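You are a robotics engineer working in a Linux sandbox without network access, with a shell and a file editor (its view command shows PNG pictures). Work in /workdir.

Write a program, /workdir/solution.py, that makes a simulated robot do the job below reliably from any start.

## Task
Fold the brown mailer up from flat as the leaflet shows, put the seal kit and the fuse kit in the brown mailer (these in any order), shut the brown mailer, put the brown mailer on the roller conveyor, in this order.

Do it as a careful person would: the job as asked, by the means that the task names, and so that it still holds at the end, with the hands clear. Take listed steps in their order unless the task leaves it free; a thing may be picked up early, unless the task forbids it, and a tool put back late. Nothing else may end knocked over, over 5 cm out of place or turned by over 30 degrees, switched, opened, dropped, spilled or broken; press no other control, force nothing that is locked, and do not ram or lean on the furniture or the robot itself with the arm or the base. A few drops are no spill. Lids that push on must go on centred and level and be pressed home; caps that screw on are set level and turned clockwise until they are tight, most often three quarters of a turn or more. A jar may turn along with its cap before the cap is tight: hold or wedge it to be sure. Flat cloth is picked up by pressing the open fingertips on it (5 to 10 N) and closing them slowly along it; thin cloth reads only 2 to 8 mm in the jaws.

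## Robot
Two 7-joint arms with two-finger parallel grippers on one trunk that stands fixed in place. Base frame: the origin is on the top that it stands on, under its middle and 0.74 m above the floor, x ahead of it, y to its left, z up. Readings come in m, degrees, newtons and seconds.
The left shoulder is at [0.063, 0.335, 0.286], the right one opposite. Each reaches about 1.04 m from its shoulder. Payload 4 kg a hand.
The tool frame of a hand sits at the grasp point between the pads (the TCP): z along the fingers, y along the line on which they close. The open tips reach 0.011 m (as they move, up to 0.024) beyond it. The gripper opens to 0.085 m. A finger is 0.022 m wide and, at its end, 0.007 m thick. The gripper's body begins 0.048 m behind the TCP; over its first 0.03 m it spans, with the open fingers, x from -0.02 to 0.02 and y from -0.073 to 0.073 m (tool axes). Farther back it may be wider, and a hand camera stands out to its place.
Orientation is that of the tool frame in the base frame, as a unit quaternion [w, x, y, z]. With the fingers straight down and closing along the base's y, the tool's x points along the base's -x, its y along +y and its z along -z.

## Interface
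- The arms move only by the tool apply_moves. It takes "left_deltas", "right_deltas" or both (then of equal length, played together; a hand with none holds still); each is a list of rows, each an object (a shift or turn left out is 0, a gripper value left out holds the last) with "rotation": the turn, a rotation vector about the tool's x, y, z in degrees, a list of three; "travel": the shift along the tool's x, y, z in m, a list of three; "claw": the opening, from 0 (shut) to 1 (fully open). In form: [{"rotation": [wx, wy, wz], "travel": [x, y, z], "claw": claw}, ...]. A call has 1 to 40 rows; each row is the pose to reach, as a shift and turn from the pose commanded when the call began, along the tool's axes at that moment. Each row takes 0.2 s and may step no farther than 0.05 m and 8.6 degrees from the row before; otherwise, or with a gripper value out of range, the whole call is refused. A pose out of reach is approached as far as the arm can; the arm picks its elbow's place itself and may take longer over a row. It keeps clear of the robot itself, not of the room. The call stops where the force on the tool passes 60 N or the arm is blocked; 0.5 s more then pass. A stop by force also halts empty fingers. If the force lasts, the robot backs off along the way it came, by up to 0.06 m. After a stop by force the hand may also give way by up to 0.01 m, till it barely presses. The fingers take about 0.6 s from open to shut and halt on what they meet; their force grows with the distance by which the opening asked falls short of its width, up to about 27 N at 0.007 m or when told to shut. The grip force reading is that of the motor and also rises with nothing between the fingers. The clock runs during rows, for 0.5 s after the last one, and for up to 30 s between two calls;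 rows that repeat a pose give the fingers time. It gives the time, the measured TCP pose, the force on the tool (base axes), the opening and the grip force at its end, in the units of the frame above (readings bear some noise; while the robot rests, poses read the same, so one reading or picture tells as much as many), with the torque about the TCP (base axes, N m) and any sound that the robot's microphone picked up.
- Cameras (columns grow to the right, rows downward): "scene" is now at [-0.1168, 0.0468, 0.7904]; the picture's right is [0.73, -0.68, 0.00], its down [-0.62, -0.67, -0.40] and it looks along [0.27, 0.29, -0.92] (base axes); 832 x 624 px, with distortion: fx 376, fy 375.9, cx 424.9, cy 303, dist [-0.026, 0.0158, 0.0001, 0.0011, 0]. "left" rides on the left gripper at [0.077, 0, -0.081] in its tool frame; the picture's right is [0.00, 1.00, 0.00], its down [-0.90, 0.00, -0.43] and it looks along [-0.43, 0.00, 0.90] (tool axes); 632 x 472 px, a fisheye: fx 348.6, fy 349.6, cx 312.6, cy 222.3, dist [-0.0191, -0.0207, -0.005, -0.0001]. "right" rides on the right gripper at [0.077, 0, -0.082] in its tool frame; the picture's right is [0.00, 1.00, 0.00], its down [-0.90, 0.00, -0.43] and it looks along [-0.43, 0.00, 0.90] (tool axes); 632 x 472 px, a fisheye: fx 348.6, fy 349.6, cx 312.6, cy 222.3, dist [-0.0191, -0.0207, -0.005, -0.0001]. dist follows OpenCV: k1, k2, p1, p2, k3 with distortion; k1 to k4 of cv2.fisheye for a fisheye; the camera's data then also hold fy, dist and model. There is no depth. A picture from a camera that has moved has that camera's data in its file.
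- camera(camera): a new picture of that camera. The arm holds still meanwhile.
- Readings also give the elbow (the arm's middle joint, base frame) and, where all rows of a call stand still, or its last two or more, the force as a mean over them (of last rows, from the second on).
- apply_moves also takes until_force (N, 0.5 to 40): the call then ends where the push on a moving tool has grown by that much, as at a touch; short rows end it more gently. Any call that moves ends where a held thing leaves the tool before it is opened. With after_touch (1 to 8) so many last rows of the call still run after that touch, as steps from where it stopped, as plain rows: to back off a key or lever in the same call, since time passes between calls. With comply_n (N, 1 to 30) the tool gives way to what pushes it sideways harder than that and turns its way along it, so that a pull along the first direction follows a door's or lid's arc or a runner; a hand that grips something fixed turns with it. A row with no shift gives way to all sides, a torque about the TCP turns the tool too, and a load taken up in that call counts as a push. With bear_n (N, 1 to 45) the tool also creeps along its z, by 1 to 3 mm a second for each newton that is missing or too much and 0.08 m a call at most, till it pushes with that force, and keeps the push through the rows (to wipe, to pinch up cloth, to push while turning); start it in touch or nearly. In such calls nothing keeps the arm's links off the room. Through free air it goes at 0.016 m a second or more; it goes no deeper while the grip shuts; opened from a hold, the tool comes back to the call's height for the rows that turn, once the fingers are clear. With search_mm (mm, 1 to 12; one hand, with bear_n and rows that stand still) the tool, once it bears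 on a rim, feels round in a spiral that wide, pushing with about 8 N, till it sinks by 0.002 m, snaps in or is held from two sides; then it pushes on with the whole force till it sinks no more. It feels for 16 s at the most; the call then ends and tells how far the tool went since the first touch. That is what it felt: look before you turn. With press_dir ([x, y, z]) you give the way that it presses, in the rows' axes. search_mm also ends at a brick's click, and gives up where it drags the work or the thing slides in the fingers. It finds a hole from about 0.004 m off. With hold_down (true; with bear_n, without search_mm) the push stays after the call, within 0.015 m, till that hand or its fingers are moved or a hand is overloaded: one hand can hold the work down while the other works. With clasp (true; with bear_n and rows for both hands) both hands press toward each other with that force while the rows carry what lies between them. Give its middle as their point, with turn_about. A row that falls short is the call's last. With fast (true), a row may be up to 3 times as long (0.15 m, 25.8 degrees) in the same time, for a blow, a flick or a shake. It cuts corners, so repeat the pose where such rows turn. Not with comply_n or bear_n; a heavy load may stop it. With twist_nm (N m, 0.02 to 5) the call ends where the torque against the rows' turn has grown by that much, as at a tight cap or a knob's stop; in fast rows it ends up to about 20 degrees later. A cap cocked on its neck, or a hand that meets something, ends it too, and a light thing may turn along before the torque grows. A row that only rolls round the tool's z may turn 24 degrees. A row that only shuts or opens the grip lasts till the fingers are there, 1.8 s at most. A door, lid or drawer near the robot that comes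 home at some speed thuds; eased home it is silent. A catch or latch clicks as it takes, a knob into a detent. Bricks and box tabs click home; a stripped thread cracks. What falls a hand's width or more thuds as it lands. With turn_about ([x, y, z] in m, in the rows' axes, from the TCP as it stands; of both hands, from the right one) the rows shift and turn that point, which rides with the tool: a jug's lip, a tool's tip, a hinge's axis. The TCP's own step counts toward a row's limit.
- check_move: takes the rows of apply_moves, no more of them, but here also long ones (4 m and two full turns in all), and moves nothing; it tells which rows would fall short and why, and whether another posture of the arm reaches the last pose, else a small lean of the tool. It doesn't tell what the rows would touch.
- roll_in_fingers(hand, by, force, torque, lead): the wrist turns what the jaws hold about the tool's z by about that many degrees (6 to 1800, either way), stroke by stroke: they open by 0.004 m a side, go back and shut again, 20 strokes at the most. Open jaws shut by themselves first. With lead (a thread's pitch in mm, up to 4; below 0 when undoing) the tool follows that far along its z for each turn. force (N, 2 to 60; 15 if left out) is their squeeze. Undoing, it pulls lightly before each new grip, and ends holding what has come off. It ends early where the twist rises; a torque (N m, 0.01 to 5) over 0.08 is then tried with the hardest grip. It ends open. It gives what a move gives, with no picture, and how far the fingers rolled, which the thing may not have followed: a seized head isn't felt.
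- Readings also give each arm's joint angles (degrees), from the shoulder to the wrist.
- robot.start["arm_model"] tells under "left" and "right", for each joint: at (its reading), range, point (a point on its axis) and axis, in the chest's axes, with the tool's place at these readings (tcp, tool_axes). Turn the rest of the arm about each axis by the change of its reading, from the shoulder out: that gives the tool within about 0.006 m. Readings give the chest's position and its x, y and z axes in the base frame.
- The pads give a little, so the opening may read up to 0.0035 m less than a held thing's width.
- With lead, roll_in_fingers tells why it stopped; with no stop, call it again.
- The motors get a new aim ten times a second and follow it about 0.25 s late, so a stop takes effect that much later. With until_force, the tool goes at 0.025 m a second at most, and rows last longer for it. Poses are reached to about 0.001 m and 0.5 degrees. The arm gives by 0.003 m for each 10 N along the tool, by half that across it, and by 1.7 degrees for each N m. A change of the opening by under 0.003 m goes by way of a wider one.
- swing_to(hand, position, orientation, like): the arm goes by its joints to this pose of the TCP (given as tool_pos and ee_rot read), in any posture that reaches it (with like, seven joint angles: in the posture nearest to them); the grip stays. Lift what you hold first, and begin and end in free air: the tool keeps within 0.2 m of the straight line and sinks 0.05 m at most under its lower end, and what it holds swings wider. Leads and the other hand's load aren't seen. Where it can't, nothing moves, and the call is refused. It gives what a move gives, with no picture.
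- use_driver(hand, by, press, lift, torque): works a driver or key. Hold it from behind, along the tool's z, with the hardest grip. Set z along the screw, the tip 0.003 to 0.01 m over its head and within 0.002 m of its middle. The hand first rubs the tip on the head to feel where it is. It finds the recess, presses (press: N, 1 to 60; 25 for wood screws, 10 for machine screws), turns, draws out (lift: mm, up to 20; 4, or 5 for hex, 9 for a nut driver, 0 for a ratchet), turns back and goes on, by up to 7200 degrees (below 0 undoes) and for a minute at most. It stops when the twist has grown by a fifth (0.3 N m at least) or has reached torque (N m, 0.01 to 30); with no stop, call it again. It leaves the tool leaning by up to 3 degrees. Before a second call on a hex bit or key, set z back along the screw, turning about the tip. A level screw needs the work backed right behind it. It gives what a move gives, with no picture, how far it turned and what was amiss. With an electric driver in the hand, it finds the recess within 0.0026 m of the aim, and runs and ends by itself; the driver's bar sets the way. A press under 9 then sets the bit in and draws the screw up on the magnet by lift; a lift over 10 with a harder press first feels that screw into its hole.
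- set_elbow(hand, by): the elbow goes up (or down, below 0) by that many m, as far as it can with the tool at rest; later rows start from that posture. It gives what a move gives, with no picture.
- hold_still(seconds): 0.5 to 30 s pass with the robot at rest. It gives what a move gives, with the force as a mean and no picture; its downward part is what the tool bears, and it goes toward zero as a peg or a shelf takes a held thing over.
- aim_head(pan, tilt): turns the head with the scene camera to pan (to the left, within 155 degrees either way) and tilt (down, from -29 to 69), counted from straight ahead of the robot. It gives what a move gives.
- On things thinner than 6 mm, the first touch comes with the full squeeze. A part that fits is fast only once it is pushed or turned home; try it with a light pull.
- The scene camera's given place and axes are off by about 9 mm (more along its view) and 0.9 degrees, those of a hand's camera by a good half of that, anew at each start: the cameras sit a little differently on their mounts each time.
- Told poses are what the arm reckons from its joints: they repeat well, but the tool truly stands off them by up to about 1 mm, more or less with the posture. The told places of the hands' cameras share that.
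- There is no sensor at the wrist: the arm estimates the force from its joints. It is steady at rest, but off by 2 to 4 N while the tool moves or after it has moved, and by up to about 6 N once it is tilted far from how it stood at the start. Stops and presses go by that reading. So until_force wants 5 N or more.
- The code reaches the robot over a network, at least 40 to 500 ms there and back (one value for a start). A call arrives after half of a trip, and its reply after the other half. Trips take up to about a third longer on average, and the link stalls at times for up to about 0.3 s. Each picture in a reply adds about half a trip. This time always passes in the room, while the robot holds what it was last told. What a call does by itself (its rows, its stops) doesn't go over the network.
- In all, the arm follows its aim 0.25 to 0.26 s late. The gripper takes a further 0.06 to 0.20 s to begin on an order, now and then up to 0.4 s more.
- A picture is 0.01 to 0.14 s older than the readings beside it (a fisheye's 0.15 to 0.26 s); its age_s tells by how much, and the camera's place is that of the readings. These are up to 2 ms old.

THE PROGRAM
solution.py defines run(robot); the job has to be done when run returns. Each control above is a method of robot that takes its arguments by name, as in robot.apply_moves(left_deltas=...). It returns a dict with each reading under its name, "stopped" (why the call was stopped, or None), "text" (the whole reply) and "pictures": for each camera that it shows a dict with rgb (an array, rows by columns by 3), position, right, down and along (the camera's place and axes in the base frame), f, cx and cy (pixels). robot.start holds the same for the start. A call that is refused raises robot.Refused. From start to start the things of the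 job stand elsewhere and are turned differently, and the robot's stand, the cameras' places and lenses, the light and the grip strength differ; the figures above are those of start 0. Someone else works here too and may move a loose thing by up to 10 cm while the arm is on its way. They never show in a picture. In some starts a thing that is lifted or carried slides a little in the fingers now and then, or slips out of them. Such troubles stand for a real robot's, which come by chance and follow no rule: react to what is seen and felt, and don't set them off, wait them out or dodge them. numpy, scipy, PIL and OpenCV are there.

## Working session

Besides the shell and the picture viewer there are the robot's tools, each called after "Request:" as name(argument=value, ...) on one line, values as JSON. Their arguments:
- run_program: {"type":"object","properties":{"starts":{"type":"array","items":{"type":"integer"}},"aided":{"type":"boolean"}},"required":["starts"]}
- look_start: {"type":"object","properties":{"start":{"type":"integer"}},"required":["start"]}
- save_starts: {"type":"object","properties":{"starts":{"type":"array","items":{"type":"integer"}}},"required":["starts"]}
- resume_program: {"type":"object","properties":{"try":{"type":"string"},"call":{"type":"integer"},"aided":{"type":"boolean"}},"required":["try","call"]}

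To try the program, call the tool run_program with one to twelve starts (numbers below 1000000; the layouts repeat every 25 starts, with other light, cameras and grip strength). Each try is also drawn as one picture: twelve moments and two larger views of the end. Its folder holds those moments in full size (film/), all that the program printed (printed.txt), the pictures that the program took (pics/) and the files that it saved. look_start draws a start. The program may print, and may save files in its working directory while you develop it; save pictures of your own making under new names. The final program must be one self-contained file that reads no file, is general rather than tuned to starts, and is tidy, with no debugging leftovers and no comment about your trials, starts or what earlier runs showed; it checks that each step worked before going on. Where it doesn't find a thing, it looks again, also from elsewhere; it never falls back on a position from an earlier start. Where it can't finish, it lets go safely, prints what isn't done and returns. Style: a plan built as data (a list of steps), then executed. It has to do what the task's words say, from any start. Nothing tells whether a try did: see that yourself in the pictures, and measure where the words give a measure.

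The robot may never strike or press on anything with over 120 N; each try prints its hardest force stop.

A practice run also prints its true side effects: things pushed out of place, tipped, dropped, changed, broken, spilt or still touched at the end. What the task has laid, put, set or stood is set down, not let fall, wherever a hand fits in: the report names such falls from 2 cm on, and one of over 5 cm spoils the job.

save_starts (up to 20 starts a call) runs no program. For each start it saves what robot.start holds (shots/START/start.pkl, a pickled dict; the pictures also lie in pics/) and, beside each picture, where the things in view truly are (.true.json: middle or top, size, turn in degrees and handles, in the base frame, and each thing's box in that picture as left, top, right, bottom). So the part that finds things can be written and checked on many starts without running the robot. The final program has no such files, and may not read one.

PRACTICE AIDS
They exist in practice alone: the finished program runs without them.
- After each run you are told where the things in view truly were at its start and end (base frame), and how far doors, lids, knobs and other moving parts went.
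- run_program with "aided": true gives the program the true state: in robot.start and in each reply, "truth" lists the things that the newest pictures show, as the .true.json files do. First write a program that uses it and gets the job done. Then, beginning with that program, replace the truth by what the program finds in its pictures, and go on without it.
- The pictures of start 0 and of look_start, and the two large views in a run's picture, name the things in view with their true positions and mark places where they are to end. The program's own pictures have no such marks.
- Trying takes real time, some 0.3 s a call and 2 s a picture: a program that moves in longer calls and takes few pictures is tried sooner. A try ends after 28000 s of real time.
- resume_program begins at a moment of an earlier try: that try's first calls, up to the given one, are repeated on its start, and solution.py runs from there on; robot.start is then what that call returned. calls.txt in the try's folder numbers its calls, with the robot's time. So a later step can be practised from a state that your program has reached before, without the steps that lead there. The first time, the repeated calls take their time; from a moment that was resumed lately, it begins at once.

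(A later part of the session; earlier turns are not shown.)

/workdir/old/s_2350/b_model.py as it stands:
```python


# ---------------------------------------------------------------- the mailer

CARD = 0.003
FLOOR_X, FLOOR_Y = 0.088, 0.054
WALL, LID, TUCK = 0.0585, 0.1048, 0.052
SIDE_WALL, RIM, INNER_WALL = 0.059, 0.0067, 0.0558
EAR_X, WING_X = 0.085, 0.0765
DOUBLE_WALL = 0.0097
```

View /workdir/w/a.png

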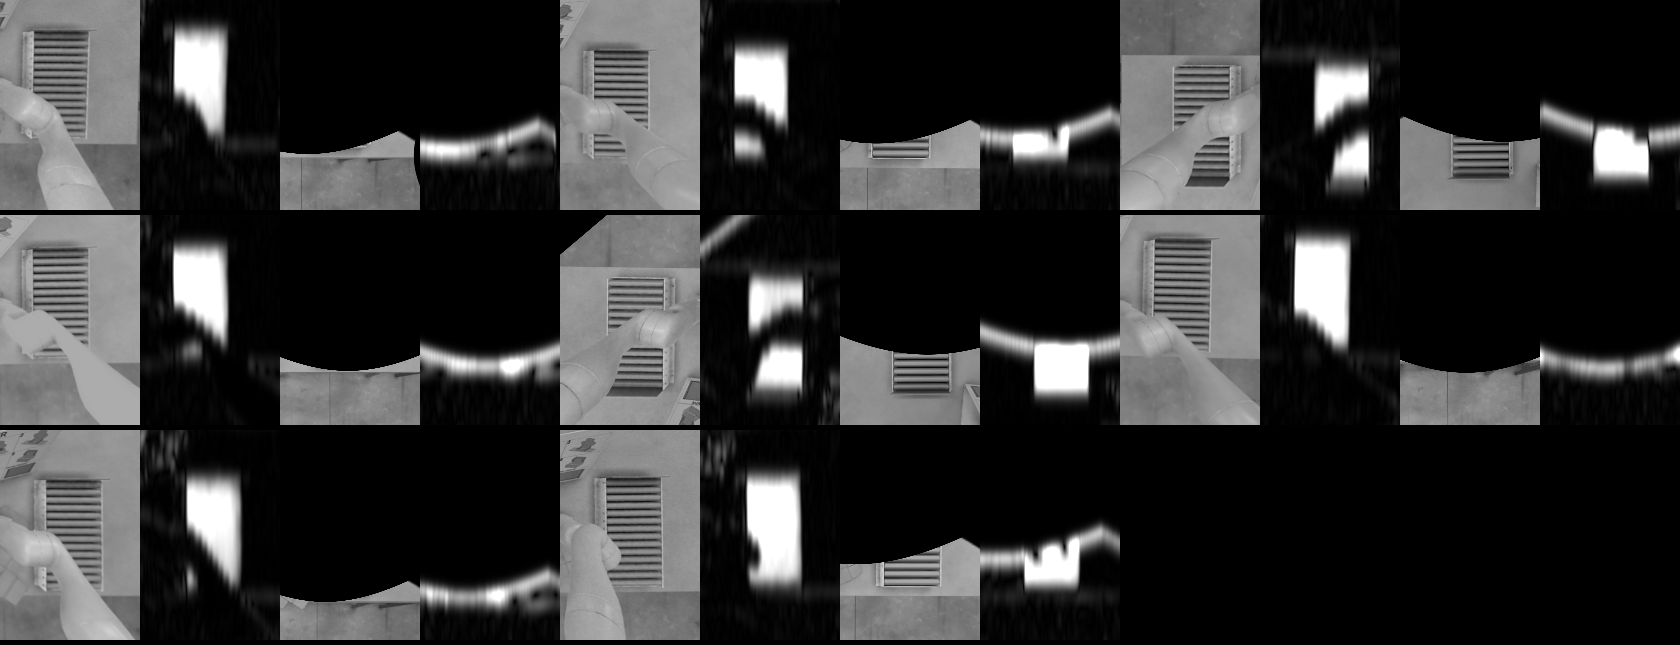

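```bash
cd /workdir; ls; ls s w; wc -l s/*.py; nproc
```

```text
__pycache__
old
pics
runs
s
shots
solution.py
start0
w
s:
a_core.py
b_model.py
b_vision.py
c_fold.py
d_pack.py
dev.py
exp.py

w:
a.png
cam.py
e1.py
exp_main.py
exp_views.py
geo.py
kin.py
leaf.png
lib.py
m1.py
m2.py
m3.py
m4.py
m5.py
m6.py
mk
mock.py
o.py
outline.py
ph.py
sheet.py
sheet0.png
sheet1.png
sheet2.png
sheet3.png
sheet4.png
t.py
t2.py
v.py
v1.py
v2.py
v3.py
v4.py
v5.py
v6.py
v7.py
wing.py
  316 s/a_core.py
  103 s/b_model.py
  301 s/b_vision.py
  356 s/c_fold.py
   97 s/d_pack.py
   38 s/dev.py
   87 s/exp.py
 1298 total
2
```

```bash
cd /workdir; cat s/a_core.py
```

```text
"""Folds a mailer up from its flat blank, packs two kits in it, shuts it and sets it on the conveyor.

Lengths are in metres and angles in degrees. The mailer's frame has its origin under the middle of the
floor panel, x along its length and y toward the lid; `side` (+1 or -1) names the end at +x or -x.
"""
import itertools
from typing import NamedTuple

import cv2
import numpy as np
from scipy.optimize import least_squares
from scipy.spatial.transform import Rotation


class Trouble(Exception):
    """A step did not have its effect."""


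def expect(condition, complaint):
    if not condition:
        raise Trouble(complaint)


# ---------------------------------------------------------------- geometry

X, Y, UP = np.eye(3)


def vec(*values):
    return np.array(values, float)


def unit(v):
    return np.asarray(v, float) / np.linalg.norm(v)


def turn(axis, angle):
    return Rotation.from_rotvec(unit(axis) * np.radians(angle)).as_matrix()


def turn_between(a, b):
    """The rotation vector that takes the axes a to the axes b, in the axes a."""
    return np.degrees(Rotation.from_matrix(a.T @ b).as_rotvec())


def polar(angle, radius=1.0):
    return radius * vec(np.cos(np.radians(angle)), np.sin(np.radians(angle)))


def wrap(angle):
    return (angle + 180) % 360 - 180


def axes(fingers, camera):
    """Tool axes from the way the fingers point and the side that the camera is on."""
    z = unit(fingers)
    x = unit(camera - z * (camera @ z))
    return np.column_stack([x, np.cross(z, x), z])


class Frame(NamedTuple):
    """A place and heading on the table."""
    x: float
    y: float
    yaw: float

    @property
    def axes(self):
        return turn(UP, self.yaw)

    def point(self, *local):
        return vec(self.x, self.y, 0) + self.axes @ vec(*local)

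    def way(self, *local):
        return self.axes @ vec(*local)

    def child(self, x, y, yaw=0.0):
        return Frame(*self.point(x, y, 0)[:2], self.yaw + yaw)

    def toward(self, other, part):
        return Frame(*(vec(*self) + part * vec(other.x - self.x, other.y - self.y, wrap(other.yaw - self.yaw))))

    def near(self, other, distance, angle):
        return np.hypot(self.x - other.x, self.y - other.y) < distance and abs(wrap(self.yaw - other.yaw)) < angle

    def down(self, camera, lean_x=0.0, lean_y=0.0):
        """Tool axes with the fingers down, the camera toward `camera` and the wrist leaning toward x and y."""
        lean = Rotation.from_rotvec(np.radians([-lean_y, lean_x, 0])).as_matrix()
        return self.axes @ lean @ axes(-UP, camera)


# ---------------------------------------------------------------- the hands and arms

HANDS = ("left", "right")
OTHER = {"left": "right", "right": "left"}
SIGN = {"left": 1, "right": -1}
OPENING = 0.085
FINGER_HALF_WIDTH = 0.011
FINGER_THICKNESS = 0.007
UPPER_ARM, FOREARM, WRIST_TO_TCP = 0.4208, 0.3143, 0.3095
JOINT_LIMITS = vec(175, 126, 175, 145, 175, 117, 175)
SWING_HEIGHT = 0.30


class Pose(NamedTuple):
    p: np.ndarray
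    axes: np.ndarray
    claw: float

    def shifted(self, shift):
        return self._replace(p=self.p + shift)

    def backed(self, distance):
        return self.shifted(-distance * self.axes[:, 2])

    def opened(self, claw):
        return self._replace(claw=claw)

    @property
    def tip(self):
        return self.p + self.axes[:, 2] * finger_reach(self.claw)


def finger_reach(claw):
    """How far the fingertips stand beyond the TCP at this opening."""
    return np.sqrt(0.0575 ** 2 - (0.0426 * claw - 0.0056) ** 2) - 0.033


def tip_at(point, tool, claw, x=0.0, y=0.0):
    """The pose that brings the spot (x, y) of the plane through the fingertips to `point`."""
    return Pose(point - tool @ vec(x, y, finger_reach(claw)), tool, claw)


def shoulder(hand):
    return vec(0.06, 0.33 * SIGN[hand], 0.2857)


def posture(hand, pose):
    """Joint angles, elbow and wrist for a pose, with the elbow up; None where it is out of reach."""
    start, wrist = shoulder(hand), pose.p - pose.axes[:, 2] * WRIST_TO_TCP
    span = np.linalg.norm(wrist - start)
    if not UPPER_ARM - FOREARM < span < UPPER_ARM + FOREARM:
        return None
    line = (wrist - start) / span
    along = (UPPER_ARM ** 2 - FOREARM ** 2 + span ** 2) / (2 * span)
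    elbow = start + line * along + unit(UP - line * line[2]) * np.sqrt(UPPER_ARM ** 2 - along ** 2)
    heading = np.degrees(np.arctan2(line[1], line[0]))
    link, angles = turn(UP, heading), [heading]
    upper, fore = link.T @ (elbow - start), link.T @ (wrist - elbow)
    raised, bent = np.degrees(np.arctan2(upper[0], upper[2])), np.degrees(np.arctan2(fore[0], fore[2]))
    angles += [raised, 0, (bent - raised) % 360]
    link = link @ turn(Y, bent)
    z = link.T @ pose.axes[:, 2]
    angles += [np.degrees(np.arctan2(z[1], z[0])), np.degrees(np.arccos(np.clip(z[2], -1, 1)))]
    x = (link @ turn(UP, angles[4]) @ turn(Y, angles[5])).T @ -pose.axes[:, 0]
    angles.append(np.degrees(np.arctan2(x[1], x[0])))
    s = SIGN[hand]
    return vec(*angles) * vec(-s, 1, s, 1, s, 1, s), elbow, wrist


def arm_balls(hand, pose, elbow, wrist):
    """Balls (x, y, z, radius) that cover a hand and its arm."""
    jaw, knuckle = OPENING / 2 * pose.claw, 0.042 + 0.013 * pose.claw
    local = [(0, s * y, z, r) for s in (1, -1)
             for y, z, r in ((jaw + 0.004, 0.01, 0.012), (jaw + 0.015, -0.015, 0.016), (knuckle, -0.055, 0.021))]
    local += [(0, 0, -z, 0.043) for z in (0.09, 0.14, 0.2, 0.26)]
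    local += [(0.083, 0, -0.093, 0.024), (-0.038, 0, -0.095, 0.02), (0.058, 0.018, -0.147, 0.034), (0.058, -0.018, -0.147, 0.034)]
    local = np.array(local)
    links = np.vstack([np.linspace(wrist, elbow, 6), np.linspace(elbow, shoulder(hand), 7)[1:5]])
    return np.vstack([np.column_stack([pose.p + local[:, :3] @ pose.axes.T, local[:, 3]]),
                      np.column_stack([links, np.full(len(links), 0.047)])])


# Upright posts of the robot: x, y, radius, bottom, top.
POSTS = [(0, 0, 0.046, 0, 0.09), (-0.005, 0, 0.028, 0, 0.9), (0.04, 0, 0.028, 0.08, 0.1), (-0.07, 0, 0.032, 0, 0.03),
         (0.06, 0.33, 0.047, 0, 0.3), (0.06, -0.33, 0.047, 0, 0.3)]


def leeway(hand, pose):
    """The least room that a pose leaves to the robot's posts and to the joints' ends (2 mm a degree)."""
    found = posture(hand, pose)
    if found is None:
        return -1.0
    angles, elbow, wrist = found
    x, y, z, radius = arm_balls(hand, pose, elbow, wrist).T
    rooms = [0.002 * np.min(JOINT_LIMITS - abs(angles)), 0.002 * (angles[3] - 15)]
    for px, py, thick, bottom, top in POSTS:
        beside = np.hypot(x - px, y - py) - thick
        beyond = np.maximum(0, np.maximum(z - top, bottom - z))
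        rooms.append(np.min(np.where(beyond > 0, np.hypot(np.maximum(beside, 0), beyond), beside) - radius))
    return min(rooms)


def path_leeway(hand, poses):
    """The least leeway along a path; none where a joint would have to wrap round."""
    least = min(leeway(hand, pose) for pose in poses)
    if least > -1 and np.abs(np.diff([posture(hand, pose)[0] for pose in poses], axis=0)).max() > 150:
        return -0.5
    return least


class Arms:
    """Moves the hands through poses given in the base frame and keeps the latest readings."""

    def __init__(self, robot):
        self.robot, self.reading, self.sounds, self.aim = robot, dict(robot.start), "", {}
        for hand in HANDS:
            self.aim[hand] = self.measured(hand, min(1.0, self.width(hand) / OPENING))

    def note(self, reply):
        self.reading.update(reply)
        self.sounds += str(reply.get("heard") or "")
        return reply.get("stopped")

    def measured(self, hand, claw=None):
        w, x, y, z = self.reading[hand + "_ee_rot"]
        return Pose(vec(*self.reading[hand + "_tool_pos"]), Rotation.from_quat([x, y, z, w]).as_matrix(),
                    self.aim[hand].claw if claw is None else claw)

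    def width(self, hand):
        return self.reading[hand + "_width"]

    def force(self, hand):
        return vec(*self.reading[hand + "_force"])

    def rows(self, hand, poses, step=0.03, twist=7.0):
        """The poses with as many between them as keep each row within `step` and `twist`."""
        rows, last = [], self.aim[hand]
        for pose in poses:
            spin = turn_between(last.axes, pose.axes)
            count = max(1, int(np.ceil(max(np.linalg.norm(pose.p - last.p) / step, np.linalg.norm(spin) / twist))))
            rows += [Pose(last.p + t * (pose.p - last.p), last.axes @ Rotation.from_rotvec(np.radians(t * spin)).as_matrix(),
                          last.claw + t * (pose.claw - last.claw)) for t in np.arange(1, count + 1) / count]
            last = pose
        return rows

    def deltas(self, hand, rows):
        start = self.aim[hand]
        return [{"travel": (start.axes.T @ (row.p - start.p)).tolist(), "rotation": turn_between(start.axes, row.axes).tolist(),
                 "claw": float(np.clip(row.claw, 0, 1))} for row in rows]

    def play(self, paths, **options):
        """Runs rows for one hand or both; returns why they were stopped, if they were."""
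        count = max(map(len, paths.values()))
        for first in range(0, count, 40):
            part = {hand: (rows + rows[-1:] * count)[first:min(count, first + 40)] for hand, rows in paths.items()}
            stopped = self.note(self.robot.apply_moves(**{hand + "_deltas": self.deltas(hand, rows) for hand, rows in part.items()}, **options))
            for hand, rows in part.items():
                fell_short = np.linalg.norm(self.measured(hand).p - rows[-1].p) > 0.03
                self.aim[hand] = self.measured(hand, rows[-1].claw) if stopped or fell_short or "bear_n" in options else rows[-1]
            if stopped:
                return stopped
        return None

    def move(self, hand, *poses, step=0.03, twist=7.0, pause=0):
        """Goes through the poses, and on from there where a flap that slid off the fingers ended the call."""
        poses += poses[-1:] * pause
        for _ in range(4):
            rows = self.rows(hand, poses, step, twist)
            stopped = self.play({hand: rows})
            if not stopped:
                break
            expect("left the tool" in stopped, f"the {hand} hand was stopped: {stopped}")
            poses = tuple(rows[int(np.argmin([np.linalg.norm(row.p - self.aim[hand].p) for row in rows])):])
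        expect(np.linalg.norm(self.aim[hand].p - poses[-1].p) < 0.005, f"the {hand} hand did not get where it was sent")

    def feel(self, hand, pose, force=6, step=0.002):
        """Moves slowly toward a pose; tells whether something was touched on the way."""
        return bool(self.play({hand: self.rows(hand, [pose], step)}, until_force=force))

    def bear(self, hand, force):
        """Presses down with a hand and leaves it pressing."""
        pose = self.aim[hand]
        self.play({hand: [pose] * 5}, bear_n=force, hold_down=True, press_dir=(pose.axes.T @ -UP).tolist())

    def settle(self, hand):
        """Takes the measured pose for the commanded one and returns to the aim, so that no drift is left."""
        goal = self.aim[hand]
        self.move(hand, goal, goal)
        self.aim[hand] = self.measured(hand)
        self.move(hand, goal, goal)

    def wait(self, seconds):
        self.note(self.robot.hold_still(seconds=seconds))

    @staticmethod
    def overhead(hand, pose):
        """A pose above the given one, high enough to swing from and within the arm's reach."""
        pose = pose.shifted(UP * max(0, SWING_HEIGHT - pose.tip[2]))
        while np.linalg.norm((pose.p - shoulder(OTHER[hand]))[:2]) < 0.22:
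            pose = pose.shifted(0.01 * unit(vec(1, SIGN[hand], 0)))
        while np.linalg.norm(pose.backed(WRIST_TO_TCP).p - shoulder(hand)) > UPPER_ARM + FOREARM - 0.02:
            pose = pose.shifted(0.01 * unit((shoulder(hand) - pose.p) * vec(1, 1, 0)))
        return pose

    def travel(self, hand, goal):
        """Goes up, over by the joints, which puts the elbow up again, and down to the goal."""
        start, end = self.overhead(hand, self.aim[hand]), self.overhead(hand, goal)
        self.move(hand, start.opened(goal.claw) if self.aim[hand].tip[2] > 0.2 else start, step=0.045)
        x, y, z, w = Rotation.from_matrix(end.axes).as_quat()
        like = np.clip(posture(hand, end)[0], 2 - JOINT_LIMITS, JOINT_LIMITS - 2)
        try:
            stopped = self.note(self.robot.swing_to(hand=hand, position=end.p.tolist(), orientation=[w, x, y, z], like=like.tolist()))
            self.aim[hand] = self.measured(hand)
            expect(not stopped, f"the {hand} arm was stopped: {stopped}")
        except self.robot.Refused:
            print('swing refused', hand, end.p)
            expect(path_leeway(hand, [self.aim[hand]] + self.rows(hand, [end])) > 0, f"the {hand} arm found no way")
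        self.move(hand, end, goal, step=0.045)

    def rest(self, hand, heading=25):
        """Takes a hand out of the way, with its arm turned by `heading` to its own side."""
        out = Frame(*shoulder(hand)[:2], heading * SIGN[hand])
        goal = Pose(out.point(0.34, 0, 0.34), out.down(X), self.aim[hand].claw)
        if np.linalg.norm(self.aim[hand].p - goal.p) > 0.02:
            self.travel(hand, goal)
```

```bash
cd /workdir; cat s/b_model.py s/b_vision.py
```

```text
# ---------------------------------------------------------------- the shapes of the things

CARD = 0.003
FLOOR_X, FLOOR_Y = 0.088, 0.054
WALL, LID, TUCK = 0.0585, 0.1048, 0.052
SIDE_WALL, RIM, INNER_WALL = 0.059, 0.0067, 0.0558
EAR_X, WING_X = 0.085, 0.0765
DOUBLE_WALL = 0.0097


def rectangle(x, y):
    return [(x, y), (-x, y), (-x, -y), (x, -y)]


class Sheet(NamedTuple):
    """Points round the middle plane of a flat piece, the way out of it at each, and half its thickness as a vector."""
    points: np.ndarray
    outward: np.ndarray
    half: np.ndarray

    @staticmethod
    def within(corners, thickness):
        corners = np.array([(x, y, thickness / 2) for x, y in corners])
        points, outward = [], []
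        for a, b in zip(corners, np.roll(corners, -1, axis=0)):
            count, out = int(np.linalg.norm(b - a) / 0.006) + 1, unit(np.cross(b - a, UP))
            points += [a + (b - a) * (k + 0.5) / count for k in range(count)]
            outward += [out * np.sign(out @ (a - corners.mean(axis=0)))] * count
        return Sheet(np.array(points), np.array(outward), np.tile(UP * thickness / 2, (len(points), 1)))

    def moved(self, spin, shift):
        return Sheet(self.points @ spin.T + shift, self.outward @ spin.T, self.half @ spin.T)


def placed(sheets, frame):
    """All the sheets as one, set down at a frame."""
    return Sheet(*map(np.vstack, zip(*sheets))).moved(frame.axes, frame.point(0, 0, 0))


def blank_panels():
    """For each panel of the flat blank: the one it hangs on, a point of its crease, the way from there, and its sheet."""
    def panel(parent, crease, way, corners):
        return parent, vec(*crease, CARD / 2), way, Sheet.within(corners, CARD)

    def across(*half):
        return [*half, *((-x, y) for x, y in half[::-1])]

    lid_y, tuck_y, rim_x = FLOOR_Y + WALL, FLOOR_Y + WALL + LID, FLOOR_X + SIDE_WALL
    ear = ((EAR_X, 0.0565), (0.134, 0.0565), (0.134, 0.092), (0.1245, 0.101), (0.106, 0.1092), (EAR_X, 0.1098))
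    wing = ((WING_X, 0.115), (0.09, 0.118), (0.105, 0.13), (0.118, 0.145), (0.1263, 0.161), (0.1263, 0.191), (WING_X, 0.2116))
    panels = {
        "floor": panel(None, (0, 0), Y, rectangle(FLOOR_X, FLOOR_Y)),
        "front": panel("floor", (0, -FLOOR_Y), -Y, across((EAR_X, -FLOOR_Y), (EAR_X, -lid_y))),
        "back": panel("floor", (0, FLOOR_Y), Y, across((EAR_X, FLOOR_Y), (EAR_X, lid_y))),
        "lid": panel("back", (0, lid_y), Y, across((WING_X, lid_y), (WING_X, tuck_y))),
        "tuck": panel("lid", (0, tuck_y), Y, across((0.0718, tuck_y), (0.0718, 0.25), (0.0664, 0.263), (0.052, tuck_y + TUCK)))}
    for side in (1, -1):
        panels["wing", side] = panel("lid", (side * WING_X, 0), side * X, [(side * x, y) for x, y in wing])
        for wall, name in ((-1, "front"), (1, "back")):
            panels[name + " ear", side] = panel(name, (side * EAR_X, 0), side * X, [(side * x, wall * y) for x, y in ear])
        for name, parent, near, length, half in (("outer", "floor", FLOOR_X, SIDE_WALL, 0.055), ("rim", ("outer", side), rim_x, RIM, 0.051),
                                                 ("inner", ("rim", side), rim_x + RIM, INNER_WALL + 0.0005, 0.0497)):
            corners = [(side * x, y) for x, y in ((near, -half), (near + length, -half), (near + length, half), (near, half))]
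            panels[name, side] = panel(parent, (side * near, 0), side * X, corners)
    return panels


PANELS = blank_panels()


def mailer_sheets(folds):
    """The mailer's panels in its own frame, with each crease folded by its angle in `folds`."""
    moves = {None: (np.eye(3), np.zeros(3))}
    for name, (parent, crease, way, _) in PANELS.items():
        (spin, shift), fold = moves[parent], turn(np.cross(way, UP), folds.get(name, 0))
        moves[name] = spin @ fold, shift + spin @ (crease - fold @ crease)
    return [sheet.moved(*moves[name]) for name, (*_, sheet) in PANELS.items()]


class Colour(NamedTuple):
    """A range of hues, the least saturation, and the least brightness of a face that is turned up."""
    hue: float
    spread: float
    saturation: float
    brightness: float


class Kit(NamedTuple):
    name: str
    length: float
    width: float
    colour: Colour

    def sheets(self):
        return [Sheet.within(rectangle(self.length / 2, self.width / 2), KIT_HEIGHT)]


BROWN = Colour(36, 17, 0.17, 0)
KIT_HEIGHT = 0.017
FUSE_KIT = Kit("fuse kit", 0.08, 0.046, Colour(4, 14, 0.35, 0.7))
SEAL_KIT = Kit("seal kit", 0.095, 0.052, Colour(215, 22, 0.33, 0.7))


# ---------------------------------------------------------------- pictures

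CELL = 0.004
GRID = np.stack(np.meshgrid(np.arange(-0.4, 0.8, CELL), np.arange(-0.9, 0.9, CELL), 0.0, indexing="ij"), axis=-1)[:, :, 0]


def sample(image, pixels):
    pixels = pixels.astype(np.float32)
    return cv2.remap(image, pixels[..., 0], pixels[..., 1], cv2.INTER_LINEAR)


def paint(size, sheets, pixels):
    """A mask of the sheets, whose points lie at these pixels."""
    mask = np.zeros(size, np.uint8)
    for loop in np.split(pixels, np.cumsum([len(sheet.points) for sheet in sheets])[:-1]):
        cv2.fillPoly(mask, [np.int32(np.clip(loop, -2000, 2000) * 8)], 1, shift=3)
    return mask


class View:
    """A picture, balanced so that the table is grey. `mount` is the camera's error: a shift and a turn in its own axes."""

    def __init__(self, camera, picture, grey, mount):
        self.camera, self.picture, self.mount, self.eye = camera, picture, mount, vec(*picture["position"])
        self.rgb = cv2.GaussianBlur(np.float32(picture["rgb"] / grey), (0, 0), 0.6)
        self.hue, self.saturation, self.value = cv2.split(cv2.cvtColor(self.rgb, cv2.COLOR_RGB2HSV))
        self.clutter = np.zeros_like(self.value)

    def mask(self, colour):
        return np.float32((abs(wrap(self.hue - colour.hue)) < colour.spread) & (self.saturation > colour.saturation) & (self.value > 0.12))

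    def project(self, points):
        told = self.picture
        local = (points - self.eye) @ np.column_stack([told["right"], told["down"], told["along"]])
        x, y, z = np.moveaxis((local - self.mount[:3]) @ Rotation.from_rotvec(self.mount[3:]).as_matrix(), -1, 0)
        if told["model"] == "fisheye":
            radius = np.hypot(x, y) + 1e-9
            angle = np.minimum(np.arctan2(radius, z), 1.4)
            scale = angle * np.polyval([*told["dist"][::-1], 1], angle ** 2) / radius
            u, v = x * scale, y * scale
        else:
            k1, k2, p1, p2, k3 = told["dist"]
            a, b = x / np.maximum(z, 0.01), y / np.maximum(z, 0.01)
            square = np.minimum(a * a + b * b, 4)
            scale = np.polyval([k3, k2, k1, 1], square)
            u, v = a * scale + 2 * p1 * a * b + p2 * (square + 2 * a * a), b * scale + 2 * p2 * a * b + p1 * (square + 2 * b * b)
        return np.stack([told["f"] * u + told["cx"], told["fy"] * v + told["cy"]], axis=-1)

    def from_above(self, image, height=0.0):
        """The image laid flat on the grid."""
        return sample(image, self.project(GRID + height * UP))

    def covered(self, sheets, frame):
        shape = placed(sheets, frame)
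        return np.maximum(*(paint(self.value.shape, sheets, self.project(shape.points + face * shape.half)) for face in (1, -1)))

    def outline(self, sheets, frame, margin=5):
        """The points of a shape that have `margin` free pixels beyond them: their numbers, faces, pixels and normals."""
        shape = placed(sheets, frame)
        middle = self.project(shape.points)
        along, out, face = (self.project(shape.points + 1e-3 * way) - middle
                            for way in (np.cross(shape.half, shape.outward), shape.outward, shape.half))
        normals = along[:, ::-1] * (1, -1) / (np.linalg.norm(along, axis=1, keepdims=True) + 1e-12)
        normals *= np.sign(np.sum(normals * out, axis=1, keepdims=True))
        faces = np.sign(np.sum(normals * face, axis=1, keepdims=True))
        pixels = self.project(shape.points + faces * shape.half)
        taken = sample(self.covered(sheets, frame) + self.clutter, pixels[:, None] + normals[:, None] * np.linspace(2, margin, 4)[:, None])
        framed = np.all((pixels > margin) & (pixels < np.subtract(self.value.shape[::-1], margin)), axis=1)
        numbers = np.flatnonzero(framed & (taken.max(axis=1) < 0.5))
        return numbers, faces[numbers], pixels[numbers], normals[numbers]

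    def matches(self, sheets, frame, colour, reach):
        """The outline's points that have an edge of the colour within `reach` pixels: numbers, faces, edges and normals."""
        numbers, faces, pixels, normals = self.outline(sheets, frame)
        if not len(numbers):
            return numbers, faces, pixels, normals
        steps = np.arange(-reach - 3, reach + 3.1, 0.5)
        inside = sample(self.mask(colour), pixels[:, None] + normals[:, None] * steps[:, None])
        drop = np.lib.stride_tricks.sliding_window_view(inside, 13, axis=1) @ (np.sign(np.arange(6, -7, -1)) / 6)
        best = np.argmax(drop - 0.3 * abs(steps[6:-6]) / reach, axis=1)
        edges = pixels + normals * steps[6:-6][best, None]
        pure = cv2.cvtColor(np.float32([[[colour.hue, 1, 1]]]), cv2.COLOR_HSV2RGB)[0, 0]
        for _ in range(2):
            tint = sample(self.rgb, edges[:, None] + normals[:, None] * np.linspace(-2.5, 2.5, 11)[:, None]) @ (pure - pure.mean())
            part = np.clip((tint - tint[:, -1:]) / np.maximum(tint[:, :1] - tint[:, -1:], 1e-6), 0, 1)
            edges = edges + normals * (part.sum(axis=1, keepdims=True) - 5.5) / 2
        found = drop[np.arange(len(best)), best] > 0.6
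        return numbers[found], faces[found], edges[found], normals[found]

    def agreement(self, sheets, frame, colour):
        """How many points of the outline lie on the colour's edge, and how many amid the colour; the rest are hidden."""
        slack = max(2.5, 0.005 * self.picture["f"] / np.linalg.norm(self.eye - frame.point(0, 0, 0.03)))
        _, _, pixels, normals = self.outline(sheets, frame, 2 * slack)
        if not len(pixels):
            return 0, 0
        inner, outer = sample(self.mask(colour), pixels[:, None] + normals[:, None] * vec(-slack, slack)[:, None]).T > 0.5
        return np.sum(inner & ~outer), np.sum(outer)

    def search(self, sheets, colour, near, yaws, distance):
        """The frame within `distance` of `near` at which a shape best covers a patch of its colour."""
        seen, found = self.from_above(self.mask(colour) * (self.value > colour.brightness) * (1 - self.clutter)), []
        too_far = np.hypot(GRID[..., 0] - near.x, GRID[..., 1] - near.y) > distance
        for yaw in yaws:
            rays = placed(sheets, near._replace(yaw=yaw)).points - self.eye
            cells = ((self.eye - rays * self.eye[2] / rays[:, 2:])[:, :2] - (near.x, near.y)) / CELL
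            centre = int(abs(cells).max()) + 5
            stamp = paint((2 * centre + 1,) * 2, sheets, cells[:, ::-1] + centre)
            ring = cv2.dilate(stamp, np.ones((9, 9))) - cv2.dilate(stamp, np.ones((3, 3)))
            score = cv2.filter2D(seen, -1, stamp / stamp.sum() - 1.5 * ring / ring.sum(), borderType=cv2.BORDER_CONSTANT) - 9 * too_far
            cell = np.unravel_index(score.argmax(), score.shape)
            found.append((score[cell], Frame(*GRID[cell][:2], yaw)))
        return max(found)[1]


def fit(model, colour, values, spreads, reaches=(10, 5, 3)):
    """Adjusts `values`, each held loosely within its spread, till the model's outlines lie on the colour's edges.

    `model` turns the values into a list of views, each with the sheets and the frame that it should show.
    """
    prior, offsets = vec(*values), np.zeros(len(values))
    for reach in reaches:
        matches = [view.matches(sheets, frame, colour, reach) for view, sheets, frame in model(prior + offsets * spreads)]

        def misses(trial):
            gaps = []
            for (view, sheets, frame), (numbers, faces, edges, normals) in zip(model(prior + trial * spreads), matches):
                shape = placed(sheets, frame)
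                gaps.append(np.sum((view.project(shape.points[numbers] + faces * shape.half[numbers]) - edges) * normals, axis=1))
            gaps, width = np.concatenate(gaps), reach / 4
            return np.concatenate([np.sign(gaps) * width * np.sqrt(np.log1p((gaps / width) ** 2)), trial])

        offsets = least_squares(misses, offsets, max_nfev=12, xtol=1e-4, ftol=1e-4).x
    return prior + offsets * spreads


# ---------------------------------------------------------------- looking

CAMERAS = ("scene", *HANDS)
WORKPLACE = Frame(0.2, 0, 0)
ROLLER_PITCH, ROLLER_TOP = 0.031, 0.05


def lookouts(hand, target):
    """The poses, at various turns of the wrist, from which a hand's camera sees the spot from above."""
    def pose(yaw, lean):
        tool = Frame(0, 0, yaw).down(X, lean)
        sight = tool @ vec(-0.2, 0, 1)
        return Pose(target + sight * 0.39 / sight[2] - tool @ vec(0.077, 0, -0.081), tool, 0.0)

    turns = ([p for p in (pose(yaw, lean) for lean in (0, 10, -10, 20, -20)) if leeway(hand, p) > 0.03] for yaw in range(0, 360, 15))
    return [poses[0] for poses in turns if poses]


class Eyes:
    """Finds things in the pictures, and keeps the cameras' mounts and what was last seen of the mailer."""

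    def __init__(self, robot, arms):
        self.robot, self.arms = robot, arms
        pictures = {camera: robot.start["pictures"][camera]["rgb"] for camera in CAMERAS}
        self.greys = {camera: np.median(rgb[rgb.min(axis=2) > 60], axis=0) for camera, rgb in pictures.items()}
        self.mounts = {camera: np.zeros(6) for camera in CAMERAS}
        self.box, self.folds, self.clutter, self.sittings = None, {}, None, []

    def view(self, camera):
        view = View(camera, self.robot.camera(camera=camera)["pictures"][camera], self.greys[camera], self.mounts[camera])
        if camera == "scene" and self.clutter is not None:
            view.clutter = self.clutter
        return view

    def views_from(self, hand, poses):
        views = []
        self.arms.rest(OTHER[hand])
        for pose in poses:
            self.arms.travel(hand, pose)
            self.arms.wait(0.5)
            views.append(self.view(hand))
        self.arms.rest(hand)
        return views

    def look_round(self):
        """The head's view and, for as long as more are asked for, the hands' views of one part of the table after another."""
        yield self.view("scene")
        for hand, x, y in (("left", 0.2, -0.15), ("right", 0.2, 0.15), ("left", 0.45, 0.2), ("right", 0.3, -0.35)):
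            yield from self.views_from(hand, lookouts(hand, vec(x, y, 0))[:1])

    def likeliest_fold(self, views, box, folds, crease):
        """The angle of a crease that best explains where there is card; the given one if the views don't tell."""
        evidence = [(1 - view.clutter) * np.where(view.mask(BROWN), 1, -1.0 * (view.value > 0.5)) for view in views]

        def merit(angle):
            sheets = mailer_sheets({**folds, crease: angle})
            return sum(np.sum(seen[view.covered(sheets, box) > 0]) for view, seen in zip(views, evidence)) - abs(angle - folds[crease])

        return max([folds[crease], *range(-50, 121, 10)], key=merit)

    def measure_mailer(self, view, box, expected):
        """The mailer's frame and folds, from a rough frame; the creases in `expected` are measured afresh."""
        folds = {**self.folds, **expected}
        sheets = mailer_sheets(folds)
        box = Frame(*fit(lambda v: [(view, sheets, Frame(*v))], BROWN, box, vec(0.02, 0.02, 8), (10, 5)))
        views = [view, *map(self.view, HANDS)] if expected else []
        for crease in expected:
            folds[crease] = self.likeliest_fold(views, box, folds, crease)
        values = fit(lambda v: [(view, mailer_sheets(dict(zip(folds, v[3:]))), Frame(*v[:3]))], BROWN, [*box, *folds.values()],
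                     vec(0.02, 0.02, 8, *(1.5 if crease in expected or crease == "lid" else 0.5 for crease in folds)), (6, 3))
        return Frame(*values[:3]), dict(zip(folds, values[3:]))

    def find_mailer(self, expected=()):
        """Looks for the mailer round its last place, then all over the table."""
        expected = dict(expected)
        sheets, regions = mailer_sheets({**self.folds, **expected}), [(WORKPLACE, range(0, 360, 6), 0.6)]
        if self.box:
            regions.insert(0, (self.box, self.box.yaw + np.arange(-20, 21, 4), 0.13))
        for view in self.look_round():
            for region in regions:
                box, folds = self.measure_mailer(view, view.search(sheets, BROWN, *region), expected)
                on_edge, amid = view.agreement(mailer_sheets(folds), box, BROWN)
                if on_edge > 70 and amid < (0.3 if self.sittings else 0.8) * on_edge:
                    self.box, self.folds = box, folds
                    return box
        raise Trouble("the mailer is not to be seen")

    def confirm(self, hand):
        """Makes sure, with a hand over the mailer, that nobody has moved it since it was last seen."""
        sheets = mailer_sheets(self.folds)
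        on_edge, amid = np.sum([self.view(camera).agreement(sheets, self.box, BROWN) for camera in ("scene", hand)], axis=0)
        expect(amid < 0.3 * on_edge, "the mailer is not where it was")

    def calibrate(self, count):
        """Finds how the cameras sit, from `count` views of the mailer by each hand, and all such views taken before."""
        box, views = self.find_mailer(), []
        for hand in HANDS:
            choices = itertools.combinations(lookouts(hand, box.point(0, 0.03, 0)), count)
            views += self.views_from(hand, max(choices, default=[], key=lambda poses: (
                np.linalg.norm(turn_between(poses[0].axes, poses[-1].axes)), sum(SIGN[hand] * pose.axes[1, 0] for pose in poses))))
        views.append(self.view("scene"))
        expect(self.find_mailer().near(box, 0.003, 1), "the mailer moved while it was being measured")
        sittings = self.sittings + [(views, mailer_sheets(self.folds), box)]

        def model(values):
            self.mounts = dict(zip(CAMERAS, values[:18].reshape(3, 6)))
            for view in itertools.chain(*(views for views, _, _ in sittings)):
                view.mount = self.mounts[view.camera]
            return [(view, sheets, Frame(*place)) for (views, sheets, _), place in zip(sittings, values[18:].reshape(-1, 3)) for view in views]

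        values = fit(model, BROWN, np.concatenate([*self.mounts.values(), *(box for _, _, box in sittings)]),
                     np.concatenate([np.tile(np.repeat([0.006, 0.012], 3), 3), np.tile([0.03, 0.03, 3], len(sittings))]), (24, 12, 5, 3, 3))
        for view, sheets, place in model(values):
            on_edge, amid = view.agreement(sheets, place, BROWN)
            expect(amid < 0.2 * on_edge, "the cameras do not agree on the mailer")
        self.sittings = [(views, sheets, Frame(*place)) for (views, sheets, _), place in zip(sittings, values[18:].reshape(-1, 3))]
        self.find_mailer()

    def note_clutter(self):
        """Marks whatever else is brown in the head's view, so that it is not taken for the mailer."""
        view = self.view("scene")
        mailer = cv2.dilate(view.covered(mailer_sheets(self.folds), self.box), np.ones((15, 15)))
        self.clutter = cv2.dilate(cv2.morphologyEx(view.mask(BROWN) * (1 - mailer), cv2.MORPH_OPEN, np.ones((5, 5))), np.ones((5, 5)))

    def leaflet_ahead(self):
        """Whether the leaflet's brown drawings stand in front of the robot."""
        x, y = GRID[..., 0], GRID[..., 1]
        return self.view("scene").from_above(self.clutter)[(abs(x - 0.55) < 0.15) & (abs(y + 0.2) < 0.2)].mean() > 0.08

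    @staticmethod
    def kit_in(view, kit, near, distance):
        """The frame of a kit that lies on the table within `distance` of `near`; None if the view shows none."""
        sheets = kit.sheets()
        rough = view.search(sheets, kit.colour, near, range(0, 180, 10), distance)
        place = Frame(*fit(lambda v: [(view, sheets, Frame(*v))], kit.colour, rough, vec(0.02, 0.02, 10), (12, 5, 3)))
        on_edge, amid = view.agreement(sheets, place, kit.colour)
        return place if on_edge > 22 and amid < 0.2 * on_edge else None

    def find_kit(self, kit):
        for view in self.look_round():
            if place := self.kit_in(view, kit, WORKPLACE, 0.65):
                return place
        raise Trouble(f"the {kit.name} is not to be seen")

    def is_packed(self, kit):
        """Whether the head sees a good part of a kit through the top of the open mailer."""
        view = self.view("scene")
        opening = view.covered([Sheet.within(rectangle(0.078, 0.052), 0).moved(np.eye(3), WALL * UP)], self.box)
        return np.sum(view.mask(kit.colour) * opening) > 0.15 * view.covered(kit.sheets(), self.box).sum()

    def find_conveyor(self):
        """The middle of the patch that is striped like the rollers."""
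        wave, striped = np.exp(2j * np.pi * GRID[..., 0] / ROLLER_PITCH), np.zeros(GRID.shape[:2], np.float32)
        stamp = np.pad(np.ones((107, 47)), 8)
        kernel = stamp / stamp.sum() - 0.3 * (1 - stamp) / (1 - stamp).sum()
        for view in itertools.chain(map(self.view, HANDS), self.look_round()):
            level = view.from_above(view.value, ROLLER_TOP - 0.008)
            mean, real, imaginary = (cv2.GaussianBlur(part, (0, 0), 1, sigmaY=7) for part in (level, level * wave.real, level * wave.imag))
            striped = np.maximum(striped, np.float32(np.hypot(real, imaginary) > 0.09 * mean + 0.02))
            score = cv2.filter2D(striped, -1, kernel, borderType=cv2.BORDER_CONSTANT)
            if view.camera == "scene" or score.max() > 0.9:
                if score.max() > 0.7:
                    return Frame(*GRID[score > score.max() - 0.02].mean(axis=0))
        raise Trouble("the conveyor is not to be seen")
```

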